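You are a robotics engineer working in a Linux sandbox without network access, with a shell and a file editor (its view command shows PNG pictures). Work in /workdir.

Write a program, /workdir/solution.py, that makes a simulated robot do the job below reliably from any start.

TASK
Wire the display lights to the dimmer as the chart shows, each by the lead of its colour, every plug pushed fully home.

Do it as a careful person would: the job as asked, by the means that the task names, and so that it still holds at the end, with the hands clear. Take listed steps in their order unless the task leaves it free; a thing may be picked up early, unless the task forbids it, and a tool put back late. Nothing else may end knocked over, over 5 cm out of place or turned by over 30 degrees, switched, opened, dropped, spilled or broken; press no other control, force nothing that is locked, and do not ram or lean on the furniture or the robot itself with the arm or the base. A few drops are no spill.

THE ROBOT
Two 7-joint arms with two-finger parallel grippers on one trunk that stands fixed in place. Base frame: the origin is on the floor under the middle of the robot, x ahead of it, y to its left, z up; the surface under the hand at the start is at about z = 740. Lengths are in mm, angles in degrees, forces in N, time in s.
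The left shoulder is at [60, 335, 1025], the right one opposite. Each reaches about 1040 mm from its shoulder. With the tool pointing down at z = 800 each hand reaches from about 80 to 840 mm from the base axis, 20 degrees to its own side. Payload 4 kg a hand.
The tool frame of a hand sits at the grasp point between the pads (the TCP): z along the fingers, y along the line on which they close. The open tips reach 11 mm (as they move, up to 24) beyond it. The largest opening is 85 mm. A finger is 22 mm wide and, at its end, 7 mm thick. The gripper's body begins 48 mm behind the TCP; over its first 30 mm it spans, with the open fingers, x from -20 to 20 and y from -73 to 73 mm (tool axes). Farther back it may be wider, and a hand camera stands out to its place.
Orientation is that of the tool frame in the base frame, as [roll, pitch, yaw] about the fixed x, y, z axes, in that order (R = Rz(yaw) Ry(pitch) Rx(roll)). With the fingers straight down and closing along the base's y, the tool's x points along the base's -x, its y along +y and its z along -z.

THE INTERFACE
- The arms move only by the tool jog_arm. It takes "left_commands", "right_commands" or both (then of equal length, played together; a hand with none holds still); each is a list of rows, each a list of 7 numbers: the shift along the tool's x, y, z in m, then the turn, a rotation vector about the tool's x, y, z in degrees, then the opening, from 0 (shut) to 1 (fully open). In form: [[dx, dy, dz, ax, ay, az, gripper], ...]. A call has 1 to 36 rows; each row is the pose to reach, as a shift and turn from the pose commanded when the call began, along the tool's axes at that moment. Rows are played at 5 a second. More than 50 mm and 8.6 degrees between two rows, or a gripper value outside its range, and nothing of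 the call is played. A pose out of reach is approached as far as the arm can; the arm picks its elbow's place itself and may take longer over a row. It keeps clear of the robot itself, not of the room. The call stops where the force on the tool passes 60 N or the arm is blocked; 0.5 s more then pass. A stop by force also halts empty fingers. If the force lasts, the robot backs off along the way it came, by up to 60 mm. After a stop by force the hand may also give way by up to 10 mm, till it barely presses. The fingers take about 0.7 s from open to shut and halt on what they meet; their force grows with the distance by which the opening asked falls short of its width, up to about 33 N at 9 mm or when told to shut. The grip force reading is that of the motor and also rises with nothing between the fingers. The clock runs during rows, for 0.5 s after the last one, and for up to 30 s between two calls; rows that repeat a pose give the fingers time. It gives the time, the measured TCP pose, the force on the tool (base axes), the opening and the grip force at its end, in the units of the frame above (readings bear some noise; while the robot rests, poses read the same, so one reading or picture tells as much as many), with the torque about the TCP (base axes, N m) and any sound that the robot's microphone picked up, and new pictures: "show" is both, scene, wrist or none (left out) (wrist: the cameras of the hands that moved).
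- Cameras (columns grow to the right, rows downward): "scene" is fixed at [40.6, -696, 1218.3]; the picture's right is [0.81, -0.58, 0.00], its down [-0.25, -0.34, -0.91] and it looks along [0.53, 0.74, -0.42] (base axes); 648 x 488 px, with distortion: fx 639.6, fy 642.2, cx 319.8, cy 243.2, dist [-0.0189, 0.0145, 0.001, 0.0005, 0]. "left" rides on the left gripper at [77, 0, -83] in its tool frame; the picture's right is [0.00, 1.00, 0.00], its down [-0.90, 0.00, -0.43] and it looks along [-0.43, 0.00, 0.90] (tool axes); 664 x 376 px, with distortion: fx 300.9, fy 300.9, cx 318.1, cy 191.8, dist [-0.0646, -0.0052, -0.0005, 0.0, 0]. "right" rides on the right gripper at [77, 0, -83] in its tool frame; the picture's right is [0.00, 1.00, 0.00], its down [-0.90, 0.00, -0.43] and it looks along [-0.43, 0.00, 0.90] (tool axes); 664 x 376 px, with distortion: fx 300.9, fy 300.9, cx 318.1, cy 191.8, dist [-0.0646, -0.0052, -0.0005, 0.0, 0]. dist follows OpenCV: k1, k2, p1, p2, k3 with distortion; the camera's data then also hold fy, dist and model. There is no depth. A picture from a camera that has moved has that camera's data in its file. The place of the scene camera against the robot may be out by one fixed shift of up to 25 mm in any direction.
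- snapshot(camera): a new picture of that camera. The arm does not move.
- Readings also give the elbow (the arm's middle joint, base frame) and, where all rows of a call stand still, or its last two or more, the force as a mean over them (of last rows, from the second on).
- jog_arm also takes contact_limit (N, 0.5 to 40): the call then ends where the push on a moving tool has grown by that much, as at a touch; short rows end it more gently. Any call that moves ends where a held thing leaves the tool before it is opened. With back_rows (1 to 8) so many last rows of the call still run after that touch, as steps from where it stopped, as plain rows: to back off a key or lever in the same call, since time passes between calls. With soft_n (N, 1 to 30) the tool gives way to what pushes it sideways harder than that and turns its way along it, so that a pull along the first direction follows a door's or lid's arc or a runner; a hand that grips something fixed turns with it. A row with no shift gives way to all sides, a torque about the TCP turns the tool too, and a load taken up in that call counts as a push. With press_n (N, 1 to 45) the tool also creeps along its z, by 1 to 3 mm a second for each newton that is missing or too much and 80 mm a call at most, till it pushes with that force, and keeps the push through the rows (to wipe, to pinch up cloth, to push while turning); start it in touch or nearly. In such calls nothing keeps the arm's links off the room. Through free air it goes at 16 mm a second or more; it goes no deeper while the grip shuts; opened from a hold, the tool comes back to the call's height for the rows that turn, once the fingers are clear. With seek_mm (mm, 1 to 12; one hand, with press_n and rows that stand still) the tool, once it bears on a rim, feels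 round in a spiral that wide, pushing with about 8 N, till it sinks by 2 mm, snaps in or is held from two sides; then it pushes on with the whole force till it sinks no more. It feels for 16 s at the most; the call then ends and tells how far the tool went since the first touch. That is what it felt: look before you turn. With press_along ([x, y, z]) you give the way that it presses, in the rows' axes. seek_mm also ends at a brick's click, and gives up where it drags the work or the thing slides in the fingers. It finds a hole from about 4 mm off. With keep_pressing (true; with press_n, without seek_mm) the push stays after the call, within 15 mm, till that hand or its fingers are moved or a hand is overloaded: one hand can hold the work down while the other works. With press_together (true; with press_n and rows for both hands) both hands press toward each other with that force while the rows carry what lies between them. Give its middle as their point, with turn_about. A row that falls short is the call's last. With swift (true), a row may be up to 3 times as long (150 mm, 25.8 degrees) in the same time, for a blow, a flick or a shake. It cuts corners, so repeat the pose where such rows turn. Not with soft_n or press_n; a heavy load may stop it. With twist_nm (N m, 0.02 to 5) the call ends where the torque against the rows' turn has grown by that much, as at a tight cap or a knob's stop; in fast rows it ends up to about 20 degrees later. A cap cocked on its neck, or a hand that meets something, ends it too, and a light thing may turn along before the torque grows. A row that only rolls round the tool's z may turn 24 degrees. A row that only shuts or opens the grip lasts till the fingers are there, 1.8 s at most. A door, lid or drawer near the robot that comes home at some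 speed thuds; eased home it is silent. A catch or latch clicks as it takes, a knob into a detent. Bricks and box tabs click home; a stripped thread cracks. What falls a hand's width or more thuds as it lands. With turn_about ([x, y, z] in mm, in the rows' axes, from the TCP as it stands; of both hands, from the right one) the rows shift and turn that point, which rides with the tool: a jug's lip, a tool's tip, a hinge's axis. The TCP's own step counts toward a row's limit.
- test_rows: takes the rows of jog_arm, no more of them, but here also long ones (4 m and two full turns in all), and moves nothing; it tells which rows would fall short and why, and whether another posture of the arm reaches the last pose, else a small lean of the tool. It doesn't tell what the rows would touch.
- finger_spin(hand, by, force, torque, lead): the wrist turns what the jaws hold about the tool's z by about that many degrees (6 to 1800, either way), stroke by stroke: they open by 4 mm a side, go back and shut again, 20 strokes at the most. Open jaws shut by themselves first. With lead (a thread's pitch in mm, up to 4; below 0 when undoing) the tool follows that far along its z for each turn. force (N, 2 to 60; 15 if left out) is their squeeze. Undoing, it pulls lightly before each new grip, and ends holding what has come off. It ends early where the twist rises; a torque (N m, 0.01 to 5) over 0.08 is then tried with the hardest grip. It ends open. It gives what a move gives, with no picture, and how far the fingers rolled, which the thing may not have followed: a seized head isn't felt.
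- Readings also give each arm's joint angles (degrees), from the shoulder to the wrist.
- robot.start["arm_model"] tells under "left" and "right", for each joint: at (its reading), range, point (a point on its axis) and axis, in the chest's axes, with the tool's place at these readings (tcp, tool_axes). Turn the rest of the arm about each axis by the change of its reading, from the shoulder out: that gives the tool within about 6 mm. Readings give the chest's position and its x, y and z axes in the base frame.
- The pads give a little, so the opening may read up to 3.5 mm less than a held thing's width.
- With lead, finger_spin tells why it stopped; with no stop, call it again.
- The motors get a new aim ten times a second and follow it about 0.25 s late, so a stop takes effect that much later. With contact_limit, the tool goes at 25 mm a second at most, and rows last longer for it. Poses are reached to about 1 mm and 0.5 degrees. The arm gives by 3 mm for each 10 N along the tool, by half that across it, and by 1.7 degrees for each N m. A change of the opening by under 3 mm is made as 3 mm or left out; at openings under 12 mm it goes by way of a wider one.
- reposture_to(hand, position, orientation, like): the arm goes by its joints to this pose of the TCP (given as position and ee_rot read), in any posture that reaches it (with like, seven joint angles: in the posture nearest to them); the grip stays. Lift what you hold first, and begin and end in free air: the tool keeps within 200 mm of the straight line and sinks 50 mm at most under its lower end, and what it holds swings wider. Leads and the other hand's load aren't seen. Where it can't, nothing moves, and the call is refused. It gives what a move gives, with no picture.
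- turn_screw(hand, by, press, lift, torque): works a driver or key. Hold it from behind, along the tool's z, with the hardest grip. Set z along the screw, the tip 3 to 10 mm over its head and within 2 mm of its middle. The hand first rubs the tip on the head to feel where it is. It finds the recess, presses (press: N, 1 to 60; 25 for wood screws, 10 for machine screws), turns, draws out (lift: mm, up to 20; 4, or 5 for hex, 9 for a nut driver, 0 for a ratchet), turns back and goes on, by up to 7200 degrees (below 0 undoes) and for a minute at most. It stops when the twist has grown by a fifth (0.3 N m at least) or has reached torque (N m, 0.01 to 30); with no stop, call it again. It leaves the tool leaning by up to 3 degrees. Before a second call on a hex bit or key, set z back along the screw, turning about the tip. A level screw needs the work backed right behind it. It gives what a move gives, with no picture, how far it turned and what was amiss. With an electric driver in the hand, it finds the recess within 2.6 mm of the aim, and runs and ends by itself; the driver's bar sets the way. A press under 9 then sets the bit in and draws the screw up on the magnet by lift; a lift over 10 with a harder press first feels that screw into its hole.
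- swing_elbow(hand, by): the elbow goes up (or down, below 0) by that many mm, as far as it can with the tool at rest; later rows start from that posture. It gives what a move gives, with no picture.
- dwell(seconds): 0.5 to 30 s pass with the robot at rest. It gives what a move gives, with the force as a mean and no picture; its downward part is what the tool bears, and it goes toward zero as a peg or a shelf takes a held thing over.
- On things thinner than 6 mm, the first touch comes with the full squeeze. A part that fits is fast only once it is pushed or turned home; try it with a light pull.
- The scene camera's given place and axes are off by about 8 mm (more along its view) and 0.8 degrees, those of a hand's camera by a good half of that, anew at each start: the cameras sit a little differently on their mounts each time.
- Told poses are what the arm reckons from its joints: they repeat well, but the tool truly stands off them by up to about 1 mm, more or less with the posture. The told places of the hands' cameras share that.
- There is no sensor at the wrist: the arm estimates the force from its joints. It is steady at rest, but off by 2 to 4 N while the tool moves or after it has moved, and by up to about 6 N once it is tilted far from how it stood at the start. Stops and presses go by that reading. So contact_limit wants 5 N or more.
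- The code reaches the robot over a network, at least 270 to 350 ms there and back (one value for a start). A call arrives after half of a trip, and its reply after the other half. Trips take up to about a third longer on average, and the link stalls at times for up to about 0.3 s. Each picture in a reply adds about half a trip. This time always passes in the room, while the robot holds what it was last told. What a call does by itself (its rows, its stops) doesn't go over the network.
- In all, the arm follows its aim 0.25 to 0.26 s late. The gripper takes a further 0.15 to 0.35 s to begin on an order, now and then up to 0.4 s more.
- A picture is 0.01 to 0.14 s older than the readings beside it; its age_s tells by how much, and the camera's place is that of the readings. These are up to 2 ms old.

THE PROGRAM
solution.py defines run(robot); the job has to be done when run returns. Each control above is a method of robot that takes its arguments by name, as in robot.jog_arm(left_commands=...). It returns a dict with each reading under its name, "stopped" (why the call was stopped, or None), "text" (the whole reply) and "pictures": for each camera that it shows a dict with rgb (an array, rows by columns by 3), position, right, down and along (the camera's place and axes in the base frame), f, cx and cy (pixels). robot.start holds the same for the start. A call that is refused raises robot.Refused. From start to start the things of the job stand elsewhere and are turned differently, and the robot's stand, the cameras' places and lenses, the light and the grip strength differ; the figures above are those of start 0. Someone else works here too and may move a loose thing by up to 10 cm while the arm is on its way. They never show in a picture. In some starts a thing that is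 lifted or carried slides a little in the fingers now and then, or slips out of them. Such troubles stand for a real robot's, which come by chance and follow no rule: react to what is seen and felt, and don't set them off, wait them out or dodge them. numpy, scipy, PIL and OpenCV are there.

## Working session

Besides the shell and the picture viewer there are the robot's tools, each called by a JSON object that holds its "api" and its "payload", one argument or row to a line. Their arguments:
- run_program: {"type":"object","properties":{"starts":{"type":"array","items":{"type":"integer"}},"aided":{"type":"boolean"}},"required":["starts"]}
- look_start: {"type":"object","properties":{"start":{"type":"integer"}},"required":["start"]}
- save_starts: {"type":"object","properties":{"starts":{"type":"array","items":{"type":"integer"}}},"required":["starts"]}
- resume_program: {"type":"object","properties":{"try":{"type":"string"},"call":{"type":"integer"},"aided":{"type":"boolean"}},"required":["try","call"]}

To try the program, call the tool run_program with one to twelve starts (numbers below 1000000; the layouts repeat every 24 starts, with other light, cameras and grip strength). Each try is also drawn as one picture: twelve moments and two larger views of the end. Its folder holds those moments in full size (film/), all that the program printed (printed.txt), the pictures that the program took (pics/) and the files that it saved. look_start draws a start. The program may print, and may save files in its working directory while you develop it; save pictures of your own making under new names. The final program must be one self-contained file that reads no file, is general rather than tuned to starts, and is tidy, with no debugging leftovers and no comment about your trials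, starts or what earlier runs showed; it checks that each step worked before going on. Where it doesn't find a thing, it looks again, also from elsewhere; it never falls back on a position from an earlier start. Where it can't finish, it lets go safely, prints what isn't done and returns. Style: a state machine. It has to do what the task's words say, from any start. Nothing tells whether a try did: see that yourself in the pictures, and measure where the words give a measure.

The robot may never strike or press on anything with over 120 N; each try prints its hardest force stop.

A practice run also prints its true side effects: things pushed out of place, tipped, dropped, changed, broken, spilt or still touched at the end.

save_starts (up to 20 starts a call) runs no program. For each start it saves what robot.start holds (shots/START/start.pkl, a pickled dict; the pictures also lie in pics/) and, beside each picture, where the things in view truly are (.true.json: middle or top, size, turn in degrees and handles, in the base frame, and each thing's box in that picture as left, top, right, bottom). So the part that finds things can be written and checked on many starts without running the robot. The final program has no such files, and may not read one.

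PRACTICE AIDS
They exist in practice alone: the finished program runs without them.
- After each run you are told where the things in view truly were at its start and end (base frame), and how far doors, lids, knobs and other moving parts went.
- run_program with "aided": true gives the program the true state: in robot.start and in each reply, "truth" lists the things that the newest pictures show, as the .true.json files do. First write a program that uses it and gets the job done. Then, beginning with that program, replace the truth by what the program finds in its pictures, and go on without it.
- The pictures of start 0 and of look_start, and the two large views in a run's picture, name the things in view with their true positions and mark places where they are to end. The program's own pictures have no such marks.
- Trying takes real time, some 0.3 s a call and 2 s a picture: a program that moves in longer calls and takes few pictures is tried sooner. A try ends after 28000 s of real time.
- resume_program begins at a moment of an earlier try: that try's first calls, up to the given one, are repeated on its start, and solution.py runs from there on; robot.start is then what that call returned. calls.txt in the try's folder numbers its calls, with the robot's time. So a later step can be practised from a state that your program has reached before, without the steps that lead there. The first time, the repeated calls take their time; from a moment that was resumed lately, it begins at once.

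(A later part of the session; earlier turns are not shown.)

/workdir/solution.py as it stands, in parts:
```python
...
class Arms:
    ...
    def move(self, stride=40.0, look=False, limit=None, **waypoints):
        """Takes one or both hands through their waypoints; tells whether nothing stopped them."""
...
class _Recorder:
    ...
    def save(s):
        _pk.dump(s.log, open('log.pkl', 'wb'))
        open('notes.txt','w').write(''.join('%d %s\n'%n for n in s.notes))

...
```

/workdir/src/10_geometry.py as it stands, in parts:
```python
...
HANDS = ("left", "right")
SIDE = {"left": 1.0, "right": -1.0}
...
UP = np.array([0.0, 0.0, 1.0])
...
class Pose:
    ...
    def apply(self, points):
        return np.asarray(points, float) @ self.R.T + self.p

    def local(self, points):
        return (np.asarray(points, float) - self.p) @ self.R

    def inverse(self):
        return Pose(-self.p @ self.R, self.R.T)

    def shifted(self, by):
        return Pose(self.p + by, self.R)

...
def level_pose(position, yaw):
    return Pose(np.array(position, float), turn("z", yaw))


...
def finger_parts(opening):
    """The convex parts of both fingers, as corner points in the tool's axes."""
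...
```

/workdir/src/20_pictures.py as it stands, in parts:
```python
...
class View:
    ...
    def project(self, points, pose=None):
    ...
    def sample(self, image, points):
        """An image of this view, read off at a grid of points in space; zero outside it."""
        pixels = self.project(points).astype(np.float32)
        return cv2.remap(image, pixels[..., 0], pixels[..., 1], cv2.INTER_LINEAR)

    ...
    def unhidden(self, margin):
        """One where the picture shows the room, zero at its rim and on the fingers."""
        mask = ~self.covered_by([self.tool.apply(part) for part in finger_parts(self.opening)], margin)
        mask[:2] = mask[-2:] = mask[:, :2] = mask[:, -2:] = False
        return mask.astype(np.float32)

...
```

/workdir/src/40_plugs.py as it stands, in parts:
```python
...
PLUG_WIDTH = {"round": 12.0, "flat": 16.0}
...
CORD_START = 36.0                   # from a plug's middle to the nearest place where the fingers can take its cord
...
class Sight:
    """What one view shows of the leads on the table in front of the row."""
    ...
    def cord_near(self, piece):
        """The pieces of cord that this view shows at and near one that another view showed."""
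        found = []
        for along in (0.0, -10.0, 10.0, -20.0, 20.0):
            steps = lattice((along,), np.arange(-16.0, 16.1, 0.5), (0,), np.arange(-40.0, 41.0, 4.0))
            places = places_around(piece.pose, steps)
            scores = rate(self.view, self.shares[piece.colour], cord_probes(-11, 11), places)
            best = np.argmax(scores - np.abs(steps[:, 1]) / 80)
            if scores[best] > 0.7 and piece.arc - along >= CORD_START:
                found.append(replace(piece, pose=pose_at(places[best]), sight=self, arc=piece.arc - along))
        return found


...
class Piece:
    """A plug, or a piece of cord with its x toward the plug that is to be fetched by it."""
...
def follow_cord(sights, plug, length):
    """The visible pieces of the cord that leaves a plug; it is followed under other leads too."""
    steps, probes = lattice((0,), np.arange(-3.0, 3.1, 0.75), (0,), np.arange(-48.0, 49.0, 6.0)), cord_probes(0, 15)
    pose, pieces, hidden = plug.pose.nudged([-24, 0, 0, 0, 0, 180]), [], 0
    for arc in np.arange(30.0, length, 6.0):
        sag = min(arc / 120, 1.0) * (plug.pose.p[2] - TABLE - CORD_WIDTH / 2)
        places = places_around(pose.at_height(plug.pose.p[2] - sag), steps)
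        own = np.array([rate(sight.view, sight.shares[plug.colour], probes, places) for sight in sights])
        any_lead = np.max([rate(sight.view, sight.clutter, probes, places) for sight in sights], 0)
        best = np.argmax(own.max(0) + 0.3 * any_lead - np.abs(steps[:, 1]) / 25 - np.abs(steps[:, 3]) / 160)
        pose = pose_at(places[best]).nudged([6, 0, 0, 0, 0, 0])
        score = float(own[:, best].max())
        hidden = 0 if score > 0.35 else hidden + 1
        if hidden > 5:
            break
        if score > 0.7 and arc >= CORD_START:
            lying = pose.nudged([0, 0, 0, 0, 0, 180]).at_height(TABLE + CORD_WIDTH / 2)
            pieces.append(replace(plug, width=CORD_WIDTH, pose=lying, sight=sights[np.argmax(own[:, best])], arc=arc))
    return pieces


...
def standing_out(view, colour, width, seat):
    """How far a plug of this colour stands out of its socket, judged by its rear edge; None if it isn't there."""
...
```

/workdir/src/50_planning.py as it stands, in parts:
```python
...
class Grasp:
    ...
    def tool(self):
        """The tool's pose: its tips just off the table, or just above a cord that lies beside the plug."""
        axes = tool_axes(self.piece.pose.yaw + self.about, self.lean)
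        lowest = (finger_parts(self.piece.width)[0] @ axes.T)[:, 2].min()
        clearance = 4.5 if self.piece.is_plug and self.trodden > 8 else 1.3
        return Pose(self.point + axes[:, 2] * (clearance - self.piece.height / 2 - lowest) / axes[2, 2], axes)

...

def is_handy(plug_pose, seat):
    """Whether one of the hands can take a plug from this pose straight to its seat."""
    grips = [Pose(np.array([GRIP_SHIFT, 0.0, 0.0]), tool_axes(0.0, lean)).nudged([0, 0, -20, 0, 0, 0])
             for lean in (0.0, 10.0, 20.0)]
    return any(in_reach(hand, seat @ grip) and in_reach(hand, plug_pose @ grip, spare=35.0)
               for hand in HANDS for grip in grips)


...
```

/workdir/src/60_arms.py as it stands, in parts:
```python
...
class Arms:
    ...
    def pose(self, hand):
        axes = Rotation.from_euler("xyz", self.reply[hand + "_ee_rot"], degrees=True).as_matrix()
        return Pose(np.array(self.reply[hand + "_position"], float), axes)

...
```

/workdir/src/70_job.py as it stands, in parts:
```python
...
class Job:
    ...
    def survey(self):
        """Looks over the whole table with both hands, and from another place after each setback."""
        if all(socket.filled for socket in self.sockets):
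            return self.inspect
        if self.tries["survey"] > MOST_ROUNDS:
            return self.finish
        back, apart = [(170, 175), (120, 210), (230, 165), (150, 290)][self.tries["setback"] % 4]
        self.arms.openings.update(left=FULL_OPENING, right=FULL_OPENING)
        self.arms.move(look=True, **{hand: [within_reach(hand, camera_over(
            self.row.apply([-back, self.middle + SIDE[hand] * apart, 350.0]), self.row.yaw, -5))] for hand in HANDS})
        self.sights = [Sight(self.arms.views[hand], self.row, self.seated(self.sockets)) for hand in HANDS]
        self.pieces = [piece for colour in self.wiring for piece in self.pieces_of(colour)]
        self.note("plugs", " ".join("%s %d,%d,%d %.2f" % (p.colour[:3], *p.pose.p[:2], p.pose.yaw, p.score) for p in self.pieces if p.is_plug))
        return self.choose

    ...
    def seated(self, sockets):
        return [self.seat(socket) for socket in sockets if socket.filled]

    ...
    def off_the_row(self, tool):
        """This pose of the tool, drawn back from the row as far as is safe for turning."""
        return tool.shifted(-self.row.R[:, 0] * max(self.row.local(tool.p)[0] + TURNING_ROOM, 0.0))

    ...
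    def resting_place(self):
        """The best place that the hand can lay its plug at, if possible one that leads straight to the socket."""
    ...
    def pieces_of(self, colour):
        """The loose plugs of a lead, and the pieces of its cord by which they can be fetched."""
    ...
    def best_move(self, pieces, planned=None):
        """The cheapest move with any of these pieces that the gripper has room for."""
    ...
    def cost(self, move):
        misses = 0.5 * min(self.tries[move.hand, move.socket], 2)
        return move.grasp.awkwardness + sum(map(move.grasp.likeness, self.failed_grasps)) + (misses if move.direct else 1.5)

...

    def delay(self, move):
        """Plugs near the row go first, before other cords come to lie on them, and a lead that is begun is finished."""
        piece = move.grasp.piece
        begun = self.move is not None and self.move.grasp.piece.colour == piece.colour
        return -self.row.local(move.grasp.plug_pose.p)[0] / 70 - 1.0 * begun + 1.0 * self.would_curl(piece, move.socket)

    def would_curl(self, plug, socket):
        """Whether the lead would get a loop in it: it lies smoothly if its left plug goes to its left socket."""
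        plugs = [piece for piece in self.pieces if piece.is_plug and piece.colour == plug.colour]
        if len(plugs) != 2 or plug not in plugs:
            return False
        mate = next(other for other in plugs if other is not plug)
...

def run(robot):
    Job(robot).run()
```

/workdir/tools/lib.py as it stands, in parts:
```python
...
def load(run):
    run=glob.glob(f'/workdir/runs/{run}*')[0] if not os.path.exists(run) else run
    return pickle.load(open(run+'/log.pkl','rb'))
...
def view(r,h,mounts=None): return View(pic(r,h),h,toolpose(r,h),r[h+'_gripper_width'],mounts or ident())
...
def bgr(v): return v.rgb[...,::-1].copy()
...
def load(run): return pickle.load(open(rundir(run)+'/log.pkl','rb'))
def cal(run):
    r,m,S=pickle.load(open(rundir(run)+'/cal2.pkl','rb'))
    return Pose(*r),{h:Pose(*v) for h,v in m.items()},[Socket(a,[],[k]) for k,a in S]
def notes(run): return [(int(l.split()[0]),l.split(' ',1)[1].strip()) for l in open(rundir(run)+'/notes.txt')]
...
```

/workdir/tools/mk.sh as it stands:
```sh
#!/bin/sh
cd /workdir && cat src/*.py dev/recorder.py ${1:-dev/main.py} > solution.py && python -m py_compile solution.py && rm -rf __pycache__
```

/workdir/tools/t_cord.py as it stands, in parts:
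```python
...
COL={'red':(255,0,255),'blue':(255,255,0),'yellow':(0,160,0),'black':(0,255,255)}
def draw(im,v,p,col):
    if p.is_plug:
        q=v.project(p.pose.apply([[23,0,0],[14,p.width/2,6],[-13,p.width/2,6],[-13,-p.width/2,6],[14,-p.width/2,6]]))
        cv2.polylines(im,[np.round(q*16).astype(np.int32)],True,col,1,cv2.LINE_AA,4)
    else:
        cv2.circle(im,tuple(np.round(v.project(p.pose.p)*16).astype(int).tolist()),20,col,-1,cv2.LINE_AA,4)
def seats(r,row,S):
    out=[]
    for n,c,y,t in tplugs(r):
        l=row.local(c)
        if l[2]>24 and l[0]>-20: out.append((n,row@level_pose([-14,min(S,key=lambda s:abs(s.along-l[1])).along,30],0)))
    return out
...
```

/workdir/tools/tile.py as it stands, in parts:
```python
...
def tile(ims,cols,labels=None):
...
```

View /workdir/view/a.png

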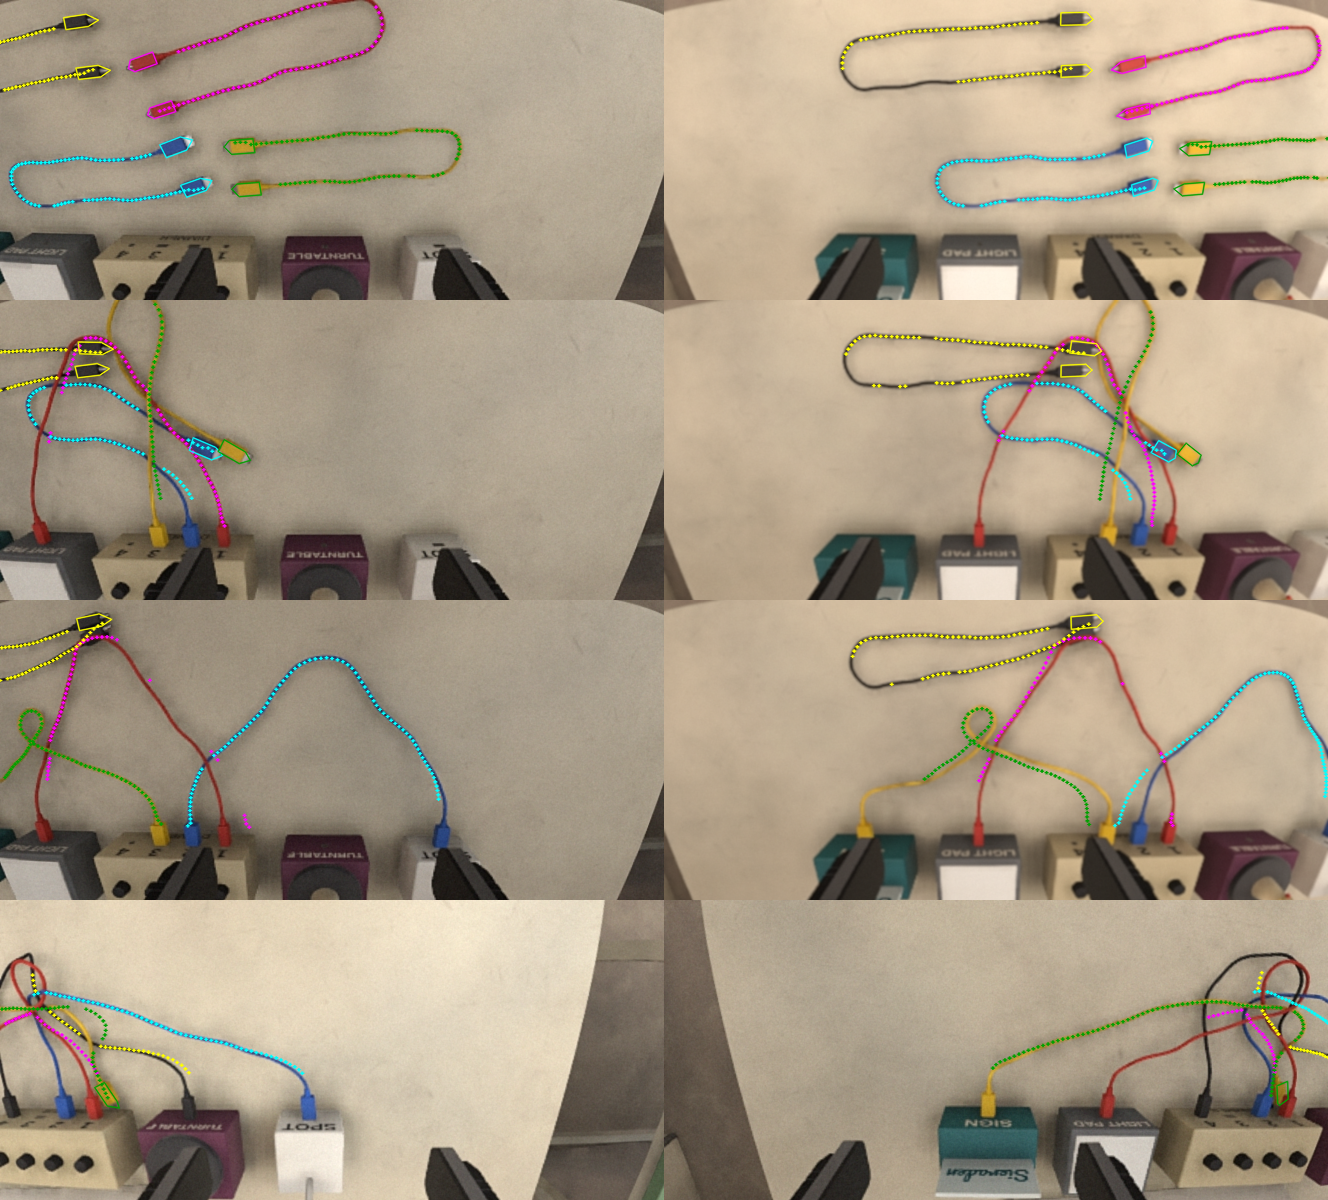

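```bash
cd /workdir && python - <<'E'
p='/workdir/src/40_plugs.py'; s=open(p).read()
s=s.replace("if score > 0.7 and arc >= CORD_START","if score > 0.55 and arc >= CORD_START")
s=s.replace("if scores[best] > 0.7 and","if scores[best] > 0.6 and")
s=s.replace("np.arange(-16.0, 16.1, 0.5), (0,), np.arange(-40.0, 41.0, 4.0)","np.arange(-22.0, 22.1, 0.5), (0,), np.arange(-40.0, 41.0, 4.0)")
s=s.replace("arc=arc))","arc=float(arc)))")
open(p,'w').write(s)
p='/workdir/src/70_job.py'; s=open(p).read()
s=s.replace("[(170, 175), (120, 210), (230, 165), (150, 290)]","[(195, 170), (140, 200), (240, 165), (180, 280)]")
s=s.replace("self.middle + SIDE[hand] * apart, 350.0]), self.row.yaw, -5))","self.middle + SIDE[hand] * apart, 370.0]), self.row.yaw, -9))")
open(p,'w').write(s)
E
cat > tools/t_seat.py <<'E'
from lib import *
from t_cord import seats
C=['blue','black','red','blue','yellow','black','red','yellow']
for run in sys.argv[1:]:
    L=load(run); row,m,S=cal(run); R={True:[],False:[]}
    for k,t in notes(run):
        if not t.startswith('plugs'): continue
        st=seats(L[k],row,S)
        for h in HANDS:
            v=view(L[k],h,m); un=v.unhidden(8)
            for s,c in zip(S,C):
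                seat=row@level_pose([-14,s.along,30],0)
                if abs(row.local(v.pose.p)[1]-s.along)>130 or v.sample(un,seat.apply([[[0,0,0],[-13,0,0]]])).min()<1: continue
                f=any(np.linalg.norm(p.p-seat.p)<3 for _,p in st)
                o=standing_out(v,c,PLUG_WIDTH[s.kind],seat)
                R[f].append((c,round(s.along),o if o is None else round(o,1)))
    for f in R:
        D={}
        for c,a,o in R[f]: D.setdefault((c,a),[]).append(o)
        print(run,f,{k:(v[:7]) for k,v in D.items()})
E
python tools/t_seat.py 012_start0 012_start8 012_start21
cat > tools/t_plan.py <<'E'
from lib import *
from t_cord import seats, draw, COL
import time
C=['blue','black','red','blue','yellow','black','red','yellow']
class R: start={}
ims=[]
for arg in sys.argv[1:]:
    run,ks=arg.split(':'); L=load(run); row,m,S=cal(run)
    for k in eval(ks+','):
        j=Job(R); j.row=row; j.sockets=S; j.arms.reply=L[k]
        j.wiring={c:tuple(sorted([s for s,cc in zip(S,C) if cc==c],key=lambda s:abs(s.along-j.middle))) for c in set(C)}
        st=seats(L[k],row,S)
        for s in S: s.filled=any(np.linalg.norm(p.p-j.seat(s).p)<3 for _,p in st)
        t=time.time()
        j.sights=[Sight(view(L[k],h,m),row,j.seated(S)) for h in HANDS]
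        j.pieces=[p for c in j.wiring for p in j.pieces_of(c)]; t1=time.time()
        mv=j.best_move(j.pieces); g=mv.grasp; t2=time.time()
        j.move=mv; mv.held=g.tool.inverse()@g.plug_pose
        j.arms.pose=lambda h: j.off_the_row(g.tool.shifted(UP*32-g.piece.pose.R[:,0]*35))
        pl=j.resting_place()
        print(run,k,'%.1f %.1f %.1f'%(t1-t,t2-t1,time.time()-t2),len(j.pieces),g.hand,g.piece.colour,g.piece.pose.p.round(),round(g.piece.pose.yaw),'arc',g.piece.arc,'sh',g.shift,'lean',g.lean,g.about,'pin',g.pinched,g.trodden,mv.direct,round(mv.socket.along-j.middle),'cost %.2f'%j.cost(mv),'place',pl.p.round(),round(pl.yaw))
        v=g.piece.sight.view; im=bgr(v)
        for part in finger_parts(g.opening)[::4]:
            q=v.project(g.tool.apply(part[1::2])); cv2.polylines(im,[cv2.convexHull(np.round(q).astype(np.int32))],True,(0,255,0),1)
        if not mv.direct: draw(im,v,Piece('red',12,pl,1,None),(255,255,255))
        ims.append(im[:300])
cv2.imwrite('view/a.png',tile(ims,2))
E
python tools/t_plan.py 012_start0:19,47,76,90,136,251 012_start21:90,197
```

```text
012_start0 True {('red', -181): [-1.6, -1.5, -1.7, -1.8, -1.1, -1.2, -1.4], ('red', 60): [-1.5, -1.5, -1.9, -1.9, -1.4, -1.5, -2.2], ('black', -60): [-1.0, -0.8]}
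012_start0 False {('black', 180): [None, None, None, None, None, None, None], ('red', 60): [None, None], ('black', -60): [None, None, None, None, None, None, None], ('red', -181): [None]}
012_start8 True {('red', -131): [-3.0, -3.7, -4.1, -3.5, -3.9, -3.4, -3.3], ('red', 109): [-2.2, -2.3, -2.0, -1.5, -2.0, -1.7, -1.8], ('black', 229): [-1.9, -2.0]}
012_start8 False {('black', 229): [None, None, None, None, None, None, None], ('red', 109): [None, None], ('black', -11): [None, None, None, None, None, None, None], ('red', -131): [None]}
012_start21 True {('black', 80): [-0.5, -0.8, None, -0.6, -1.1, -0.6, -0.6], ('red', -40): [-0.4, -3.9, -0.6, -0.9, 7.9, 7.9, 6.7], ('red', -280): [-1.6, -2.1, -1.6], ('blue', 220): [0.7, 0.2, 0.1, 0.5, 0.7, -0.5, 0.7], ('yellow', -421): [-1.8, -1.6, -1.7, -1.4, -1.1, -1.4, -1.7], ('black', -160): [-1.8]}
012_start21 False {('black', 80): [None, None, None, None], ('red', -40): [None, None, None, None, None], ('red', -280): [None, None, None, None, None, None, None]}
012_start0 19 0.8 0.5 0.3 104 left yellow [492.  89. 746.] -85 arc 0.0 sh -4.0 lean 0.0 0.0 pin 0 0 True -20 cost 0.00 place [399. 139. 746.] -85
012_start0 47 0.6 0.4 0.2 78 left yellow [492.  90. 746.] -88 arc 0.0 sh -4.0 lean 0.0 0.0 pin 0 0 True -20 cost 0.00 place [399. 119. 746.] -88
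012_start0 76 0.7 0.3 0.3 75 right yellow [448.  73. 746.] 58 arc 0.0 sh -4.0 lean 0.0 0.0 pin 1 4 True -320 cost 0.17 place [399.  79. 746.] 58
012_start0 90 0.5 0.2 0.3 56 left blue [441.  39. 746.] 64 arc 0.0 sh 18.0 lean 0.0 0.0 pin 0 3 False 320 cost 2.41 place [379.  39. 746.] 64
012_start0 136 0.2 0.1 0.2 13 left black [ 316. -117.  742.] 102 arc 48.0 sh 0.0 lean 0.0 0.0 pin 0 6 False -60 cost 2.75 place [399. -81. 746.] 102
012_start0 251 0.4 0.1 0.3 38 left black [ 375. -219.  742.] 37 arc 168.0 sh 0.0 lean 0.0 0.0 pin 0 0 False 180 cost 4.40 place [ 399. -241.  746.] 37
012_start21 90 0.5 0.1 0.4 48 left yellow [632.  13. 746.] -124 arc 0.0 sh -4.0 lean 0.0 0.0 pin 0 0 False -320 cost 1.50 place [489. 159. 746.] -34
012_start21 197 0.4 0.1 0.2 37 left yellow [607. -22. 742.] -12 arc 78.0 sh 0.0 lean 0.0 0.0 pin 0 0 False -20 cost 4.31 place [ 489. -161.  746.] 38
```

View /workdir/view/a.png

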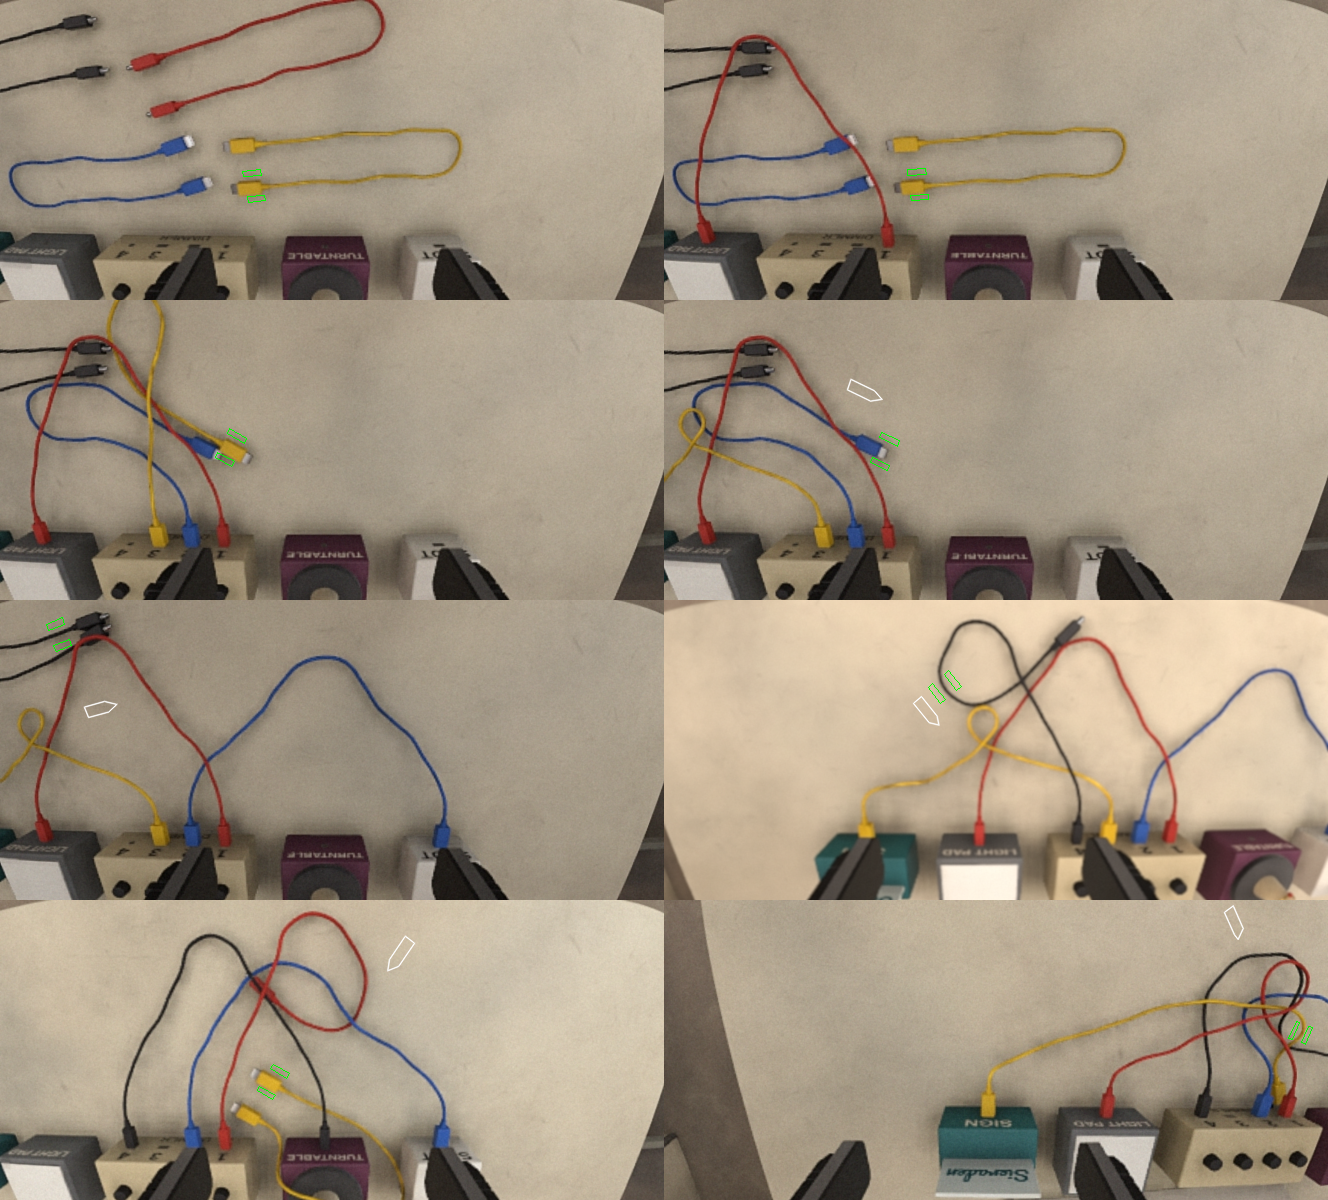

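```bash
cd /workdir && python - <<'E'
p='/workdir/src/70_job.py'; s=open(p).read()
a=s.index("    def delay(self, move):"); b=s.index("def run(robot):")
s=s[:a]+'''    def delay(self, move):
        """Plugs near the row go first, before other cords come to lie on them, and a lead that is begun is finished."""
        piece = move.grasp.piece
        plugs = [other for other in self.pieces if other.is_plug and other.colour == piece.colour]
        distance = max((-self.row.local(plug.pose.p)[0] for plug in ([piece] if piece.is_plug else plugs)), default=200.0)
        begun = self.move is not None and self.move.grasp.piece.colour == piece.colour
        curls = piece.is_plug and len(plugs) == 2 and would_curl(piece, plugs, move.socket, self.wiring[piece.colour])
        return distance / 70 - 1.0 * begun + 1.0 * curls


'''+s[b:]
open(p,'w').write(s)
p='/workdir/src/50_planning.py'; s=open(p).read()
s=s.replace('''def is_handy(''','''def would_curl(plug, plugs, socket, sockets):
    """Whether a lead would get a loop in it: it lies smoothly if its left plug goes to its left socket."""
    leftward = sum(each.pose.R[:, 1] for each in plugs)
    left_plug = max(plugs, key=lambda each: each.pose.p @ leftward)
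    return (plug is left_plug) != (socket is max(sockets, key=lambda each: each.along))


def is_handy(''')
open(p,'w').write(s)
E
cat > dev/main.py <<'E'

class DevJob(Job):
    def survey(self):
        if self.arms.reply['time']>1000 and not all(s.filled for s in self.sockets): return self.finish
        return super().survey()
def run(robot):
    robot=_Recorder(robot); job=DevJob(robot)
    try: job.run()
    finally:
        print({k:v for k,v in job.tries.items() if k in ('survey','lay_down','give_up_grasp','withdraw','inspect','reseat','roll','measure_sockets','read_chart')})
        robot.save(); _pk.dump(((job.row.p,job.row.R) if job.row else None,{h:(m.p,m.R) for h,m in job.arms.mounts.items()},[(s.kind,s.along) for s in job.sockets]),open('cal2.pkl','wb'))
E
python tools/t_plan.py 012_start0:19,251 012_start21:19,197; tools/mk.sh; python -m pyflakes solution.py 2>&1 | head; python - <<'E'
exec(open('/workdir/tools/lib.py').read())
L=load('012_start21'); cv2.imwrite('view/a.png',tile([bgr(view(L[19],h)) for h in HANDS]+[cv2.imread('shots/21/pics/000_scene.png')[100:476]],2))
E
df -h /workdir | tail -1; du -sh runs
```

```text
012_start0 19 0.9 0.4 0.3 104 left yellow [492.  89. 746.] -85 arc 0.0 sh -4.0 lean 0.0 0.0 pin 0 0 True -20 cost 0.00 place [399. 139. 746.] -85
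012_start0 251 0.4 0.1 0.2 38 right black [322. -84. 746.] 133 arc 0.0 sh 12.0 lean 0.0 0.0 pin 0 69 False 180 cost 2.83 place [379. -61. 746.] 133
012_start21 19 0.8 0.3 0.2 82 right blue [613. -79. 746.] 73 arc 0.0 sh -4.0 lean 0.0 0.0 pin 0 0 True 20 cost 0.00 place [ 509. -121.  746.] 73
012_start21 197 0.3 0.1 0.3 37 left yellow [607. -22. 742.] -12 arc 78.0 sh 0.0 lean 0.0 0.0 pin 0 0 False -20 cost 4.31 place [ 489. -161.  746.] 38
python3.13: No module named pyflakes
/dev/vda        252G  2.1G   80G   3% /
611M	runs
```

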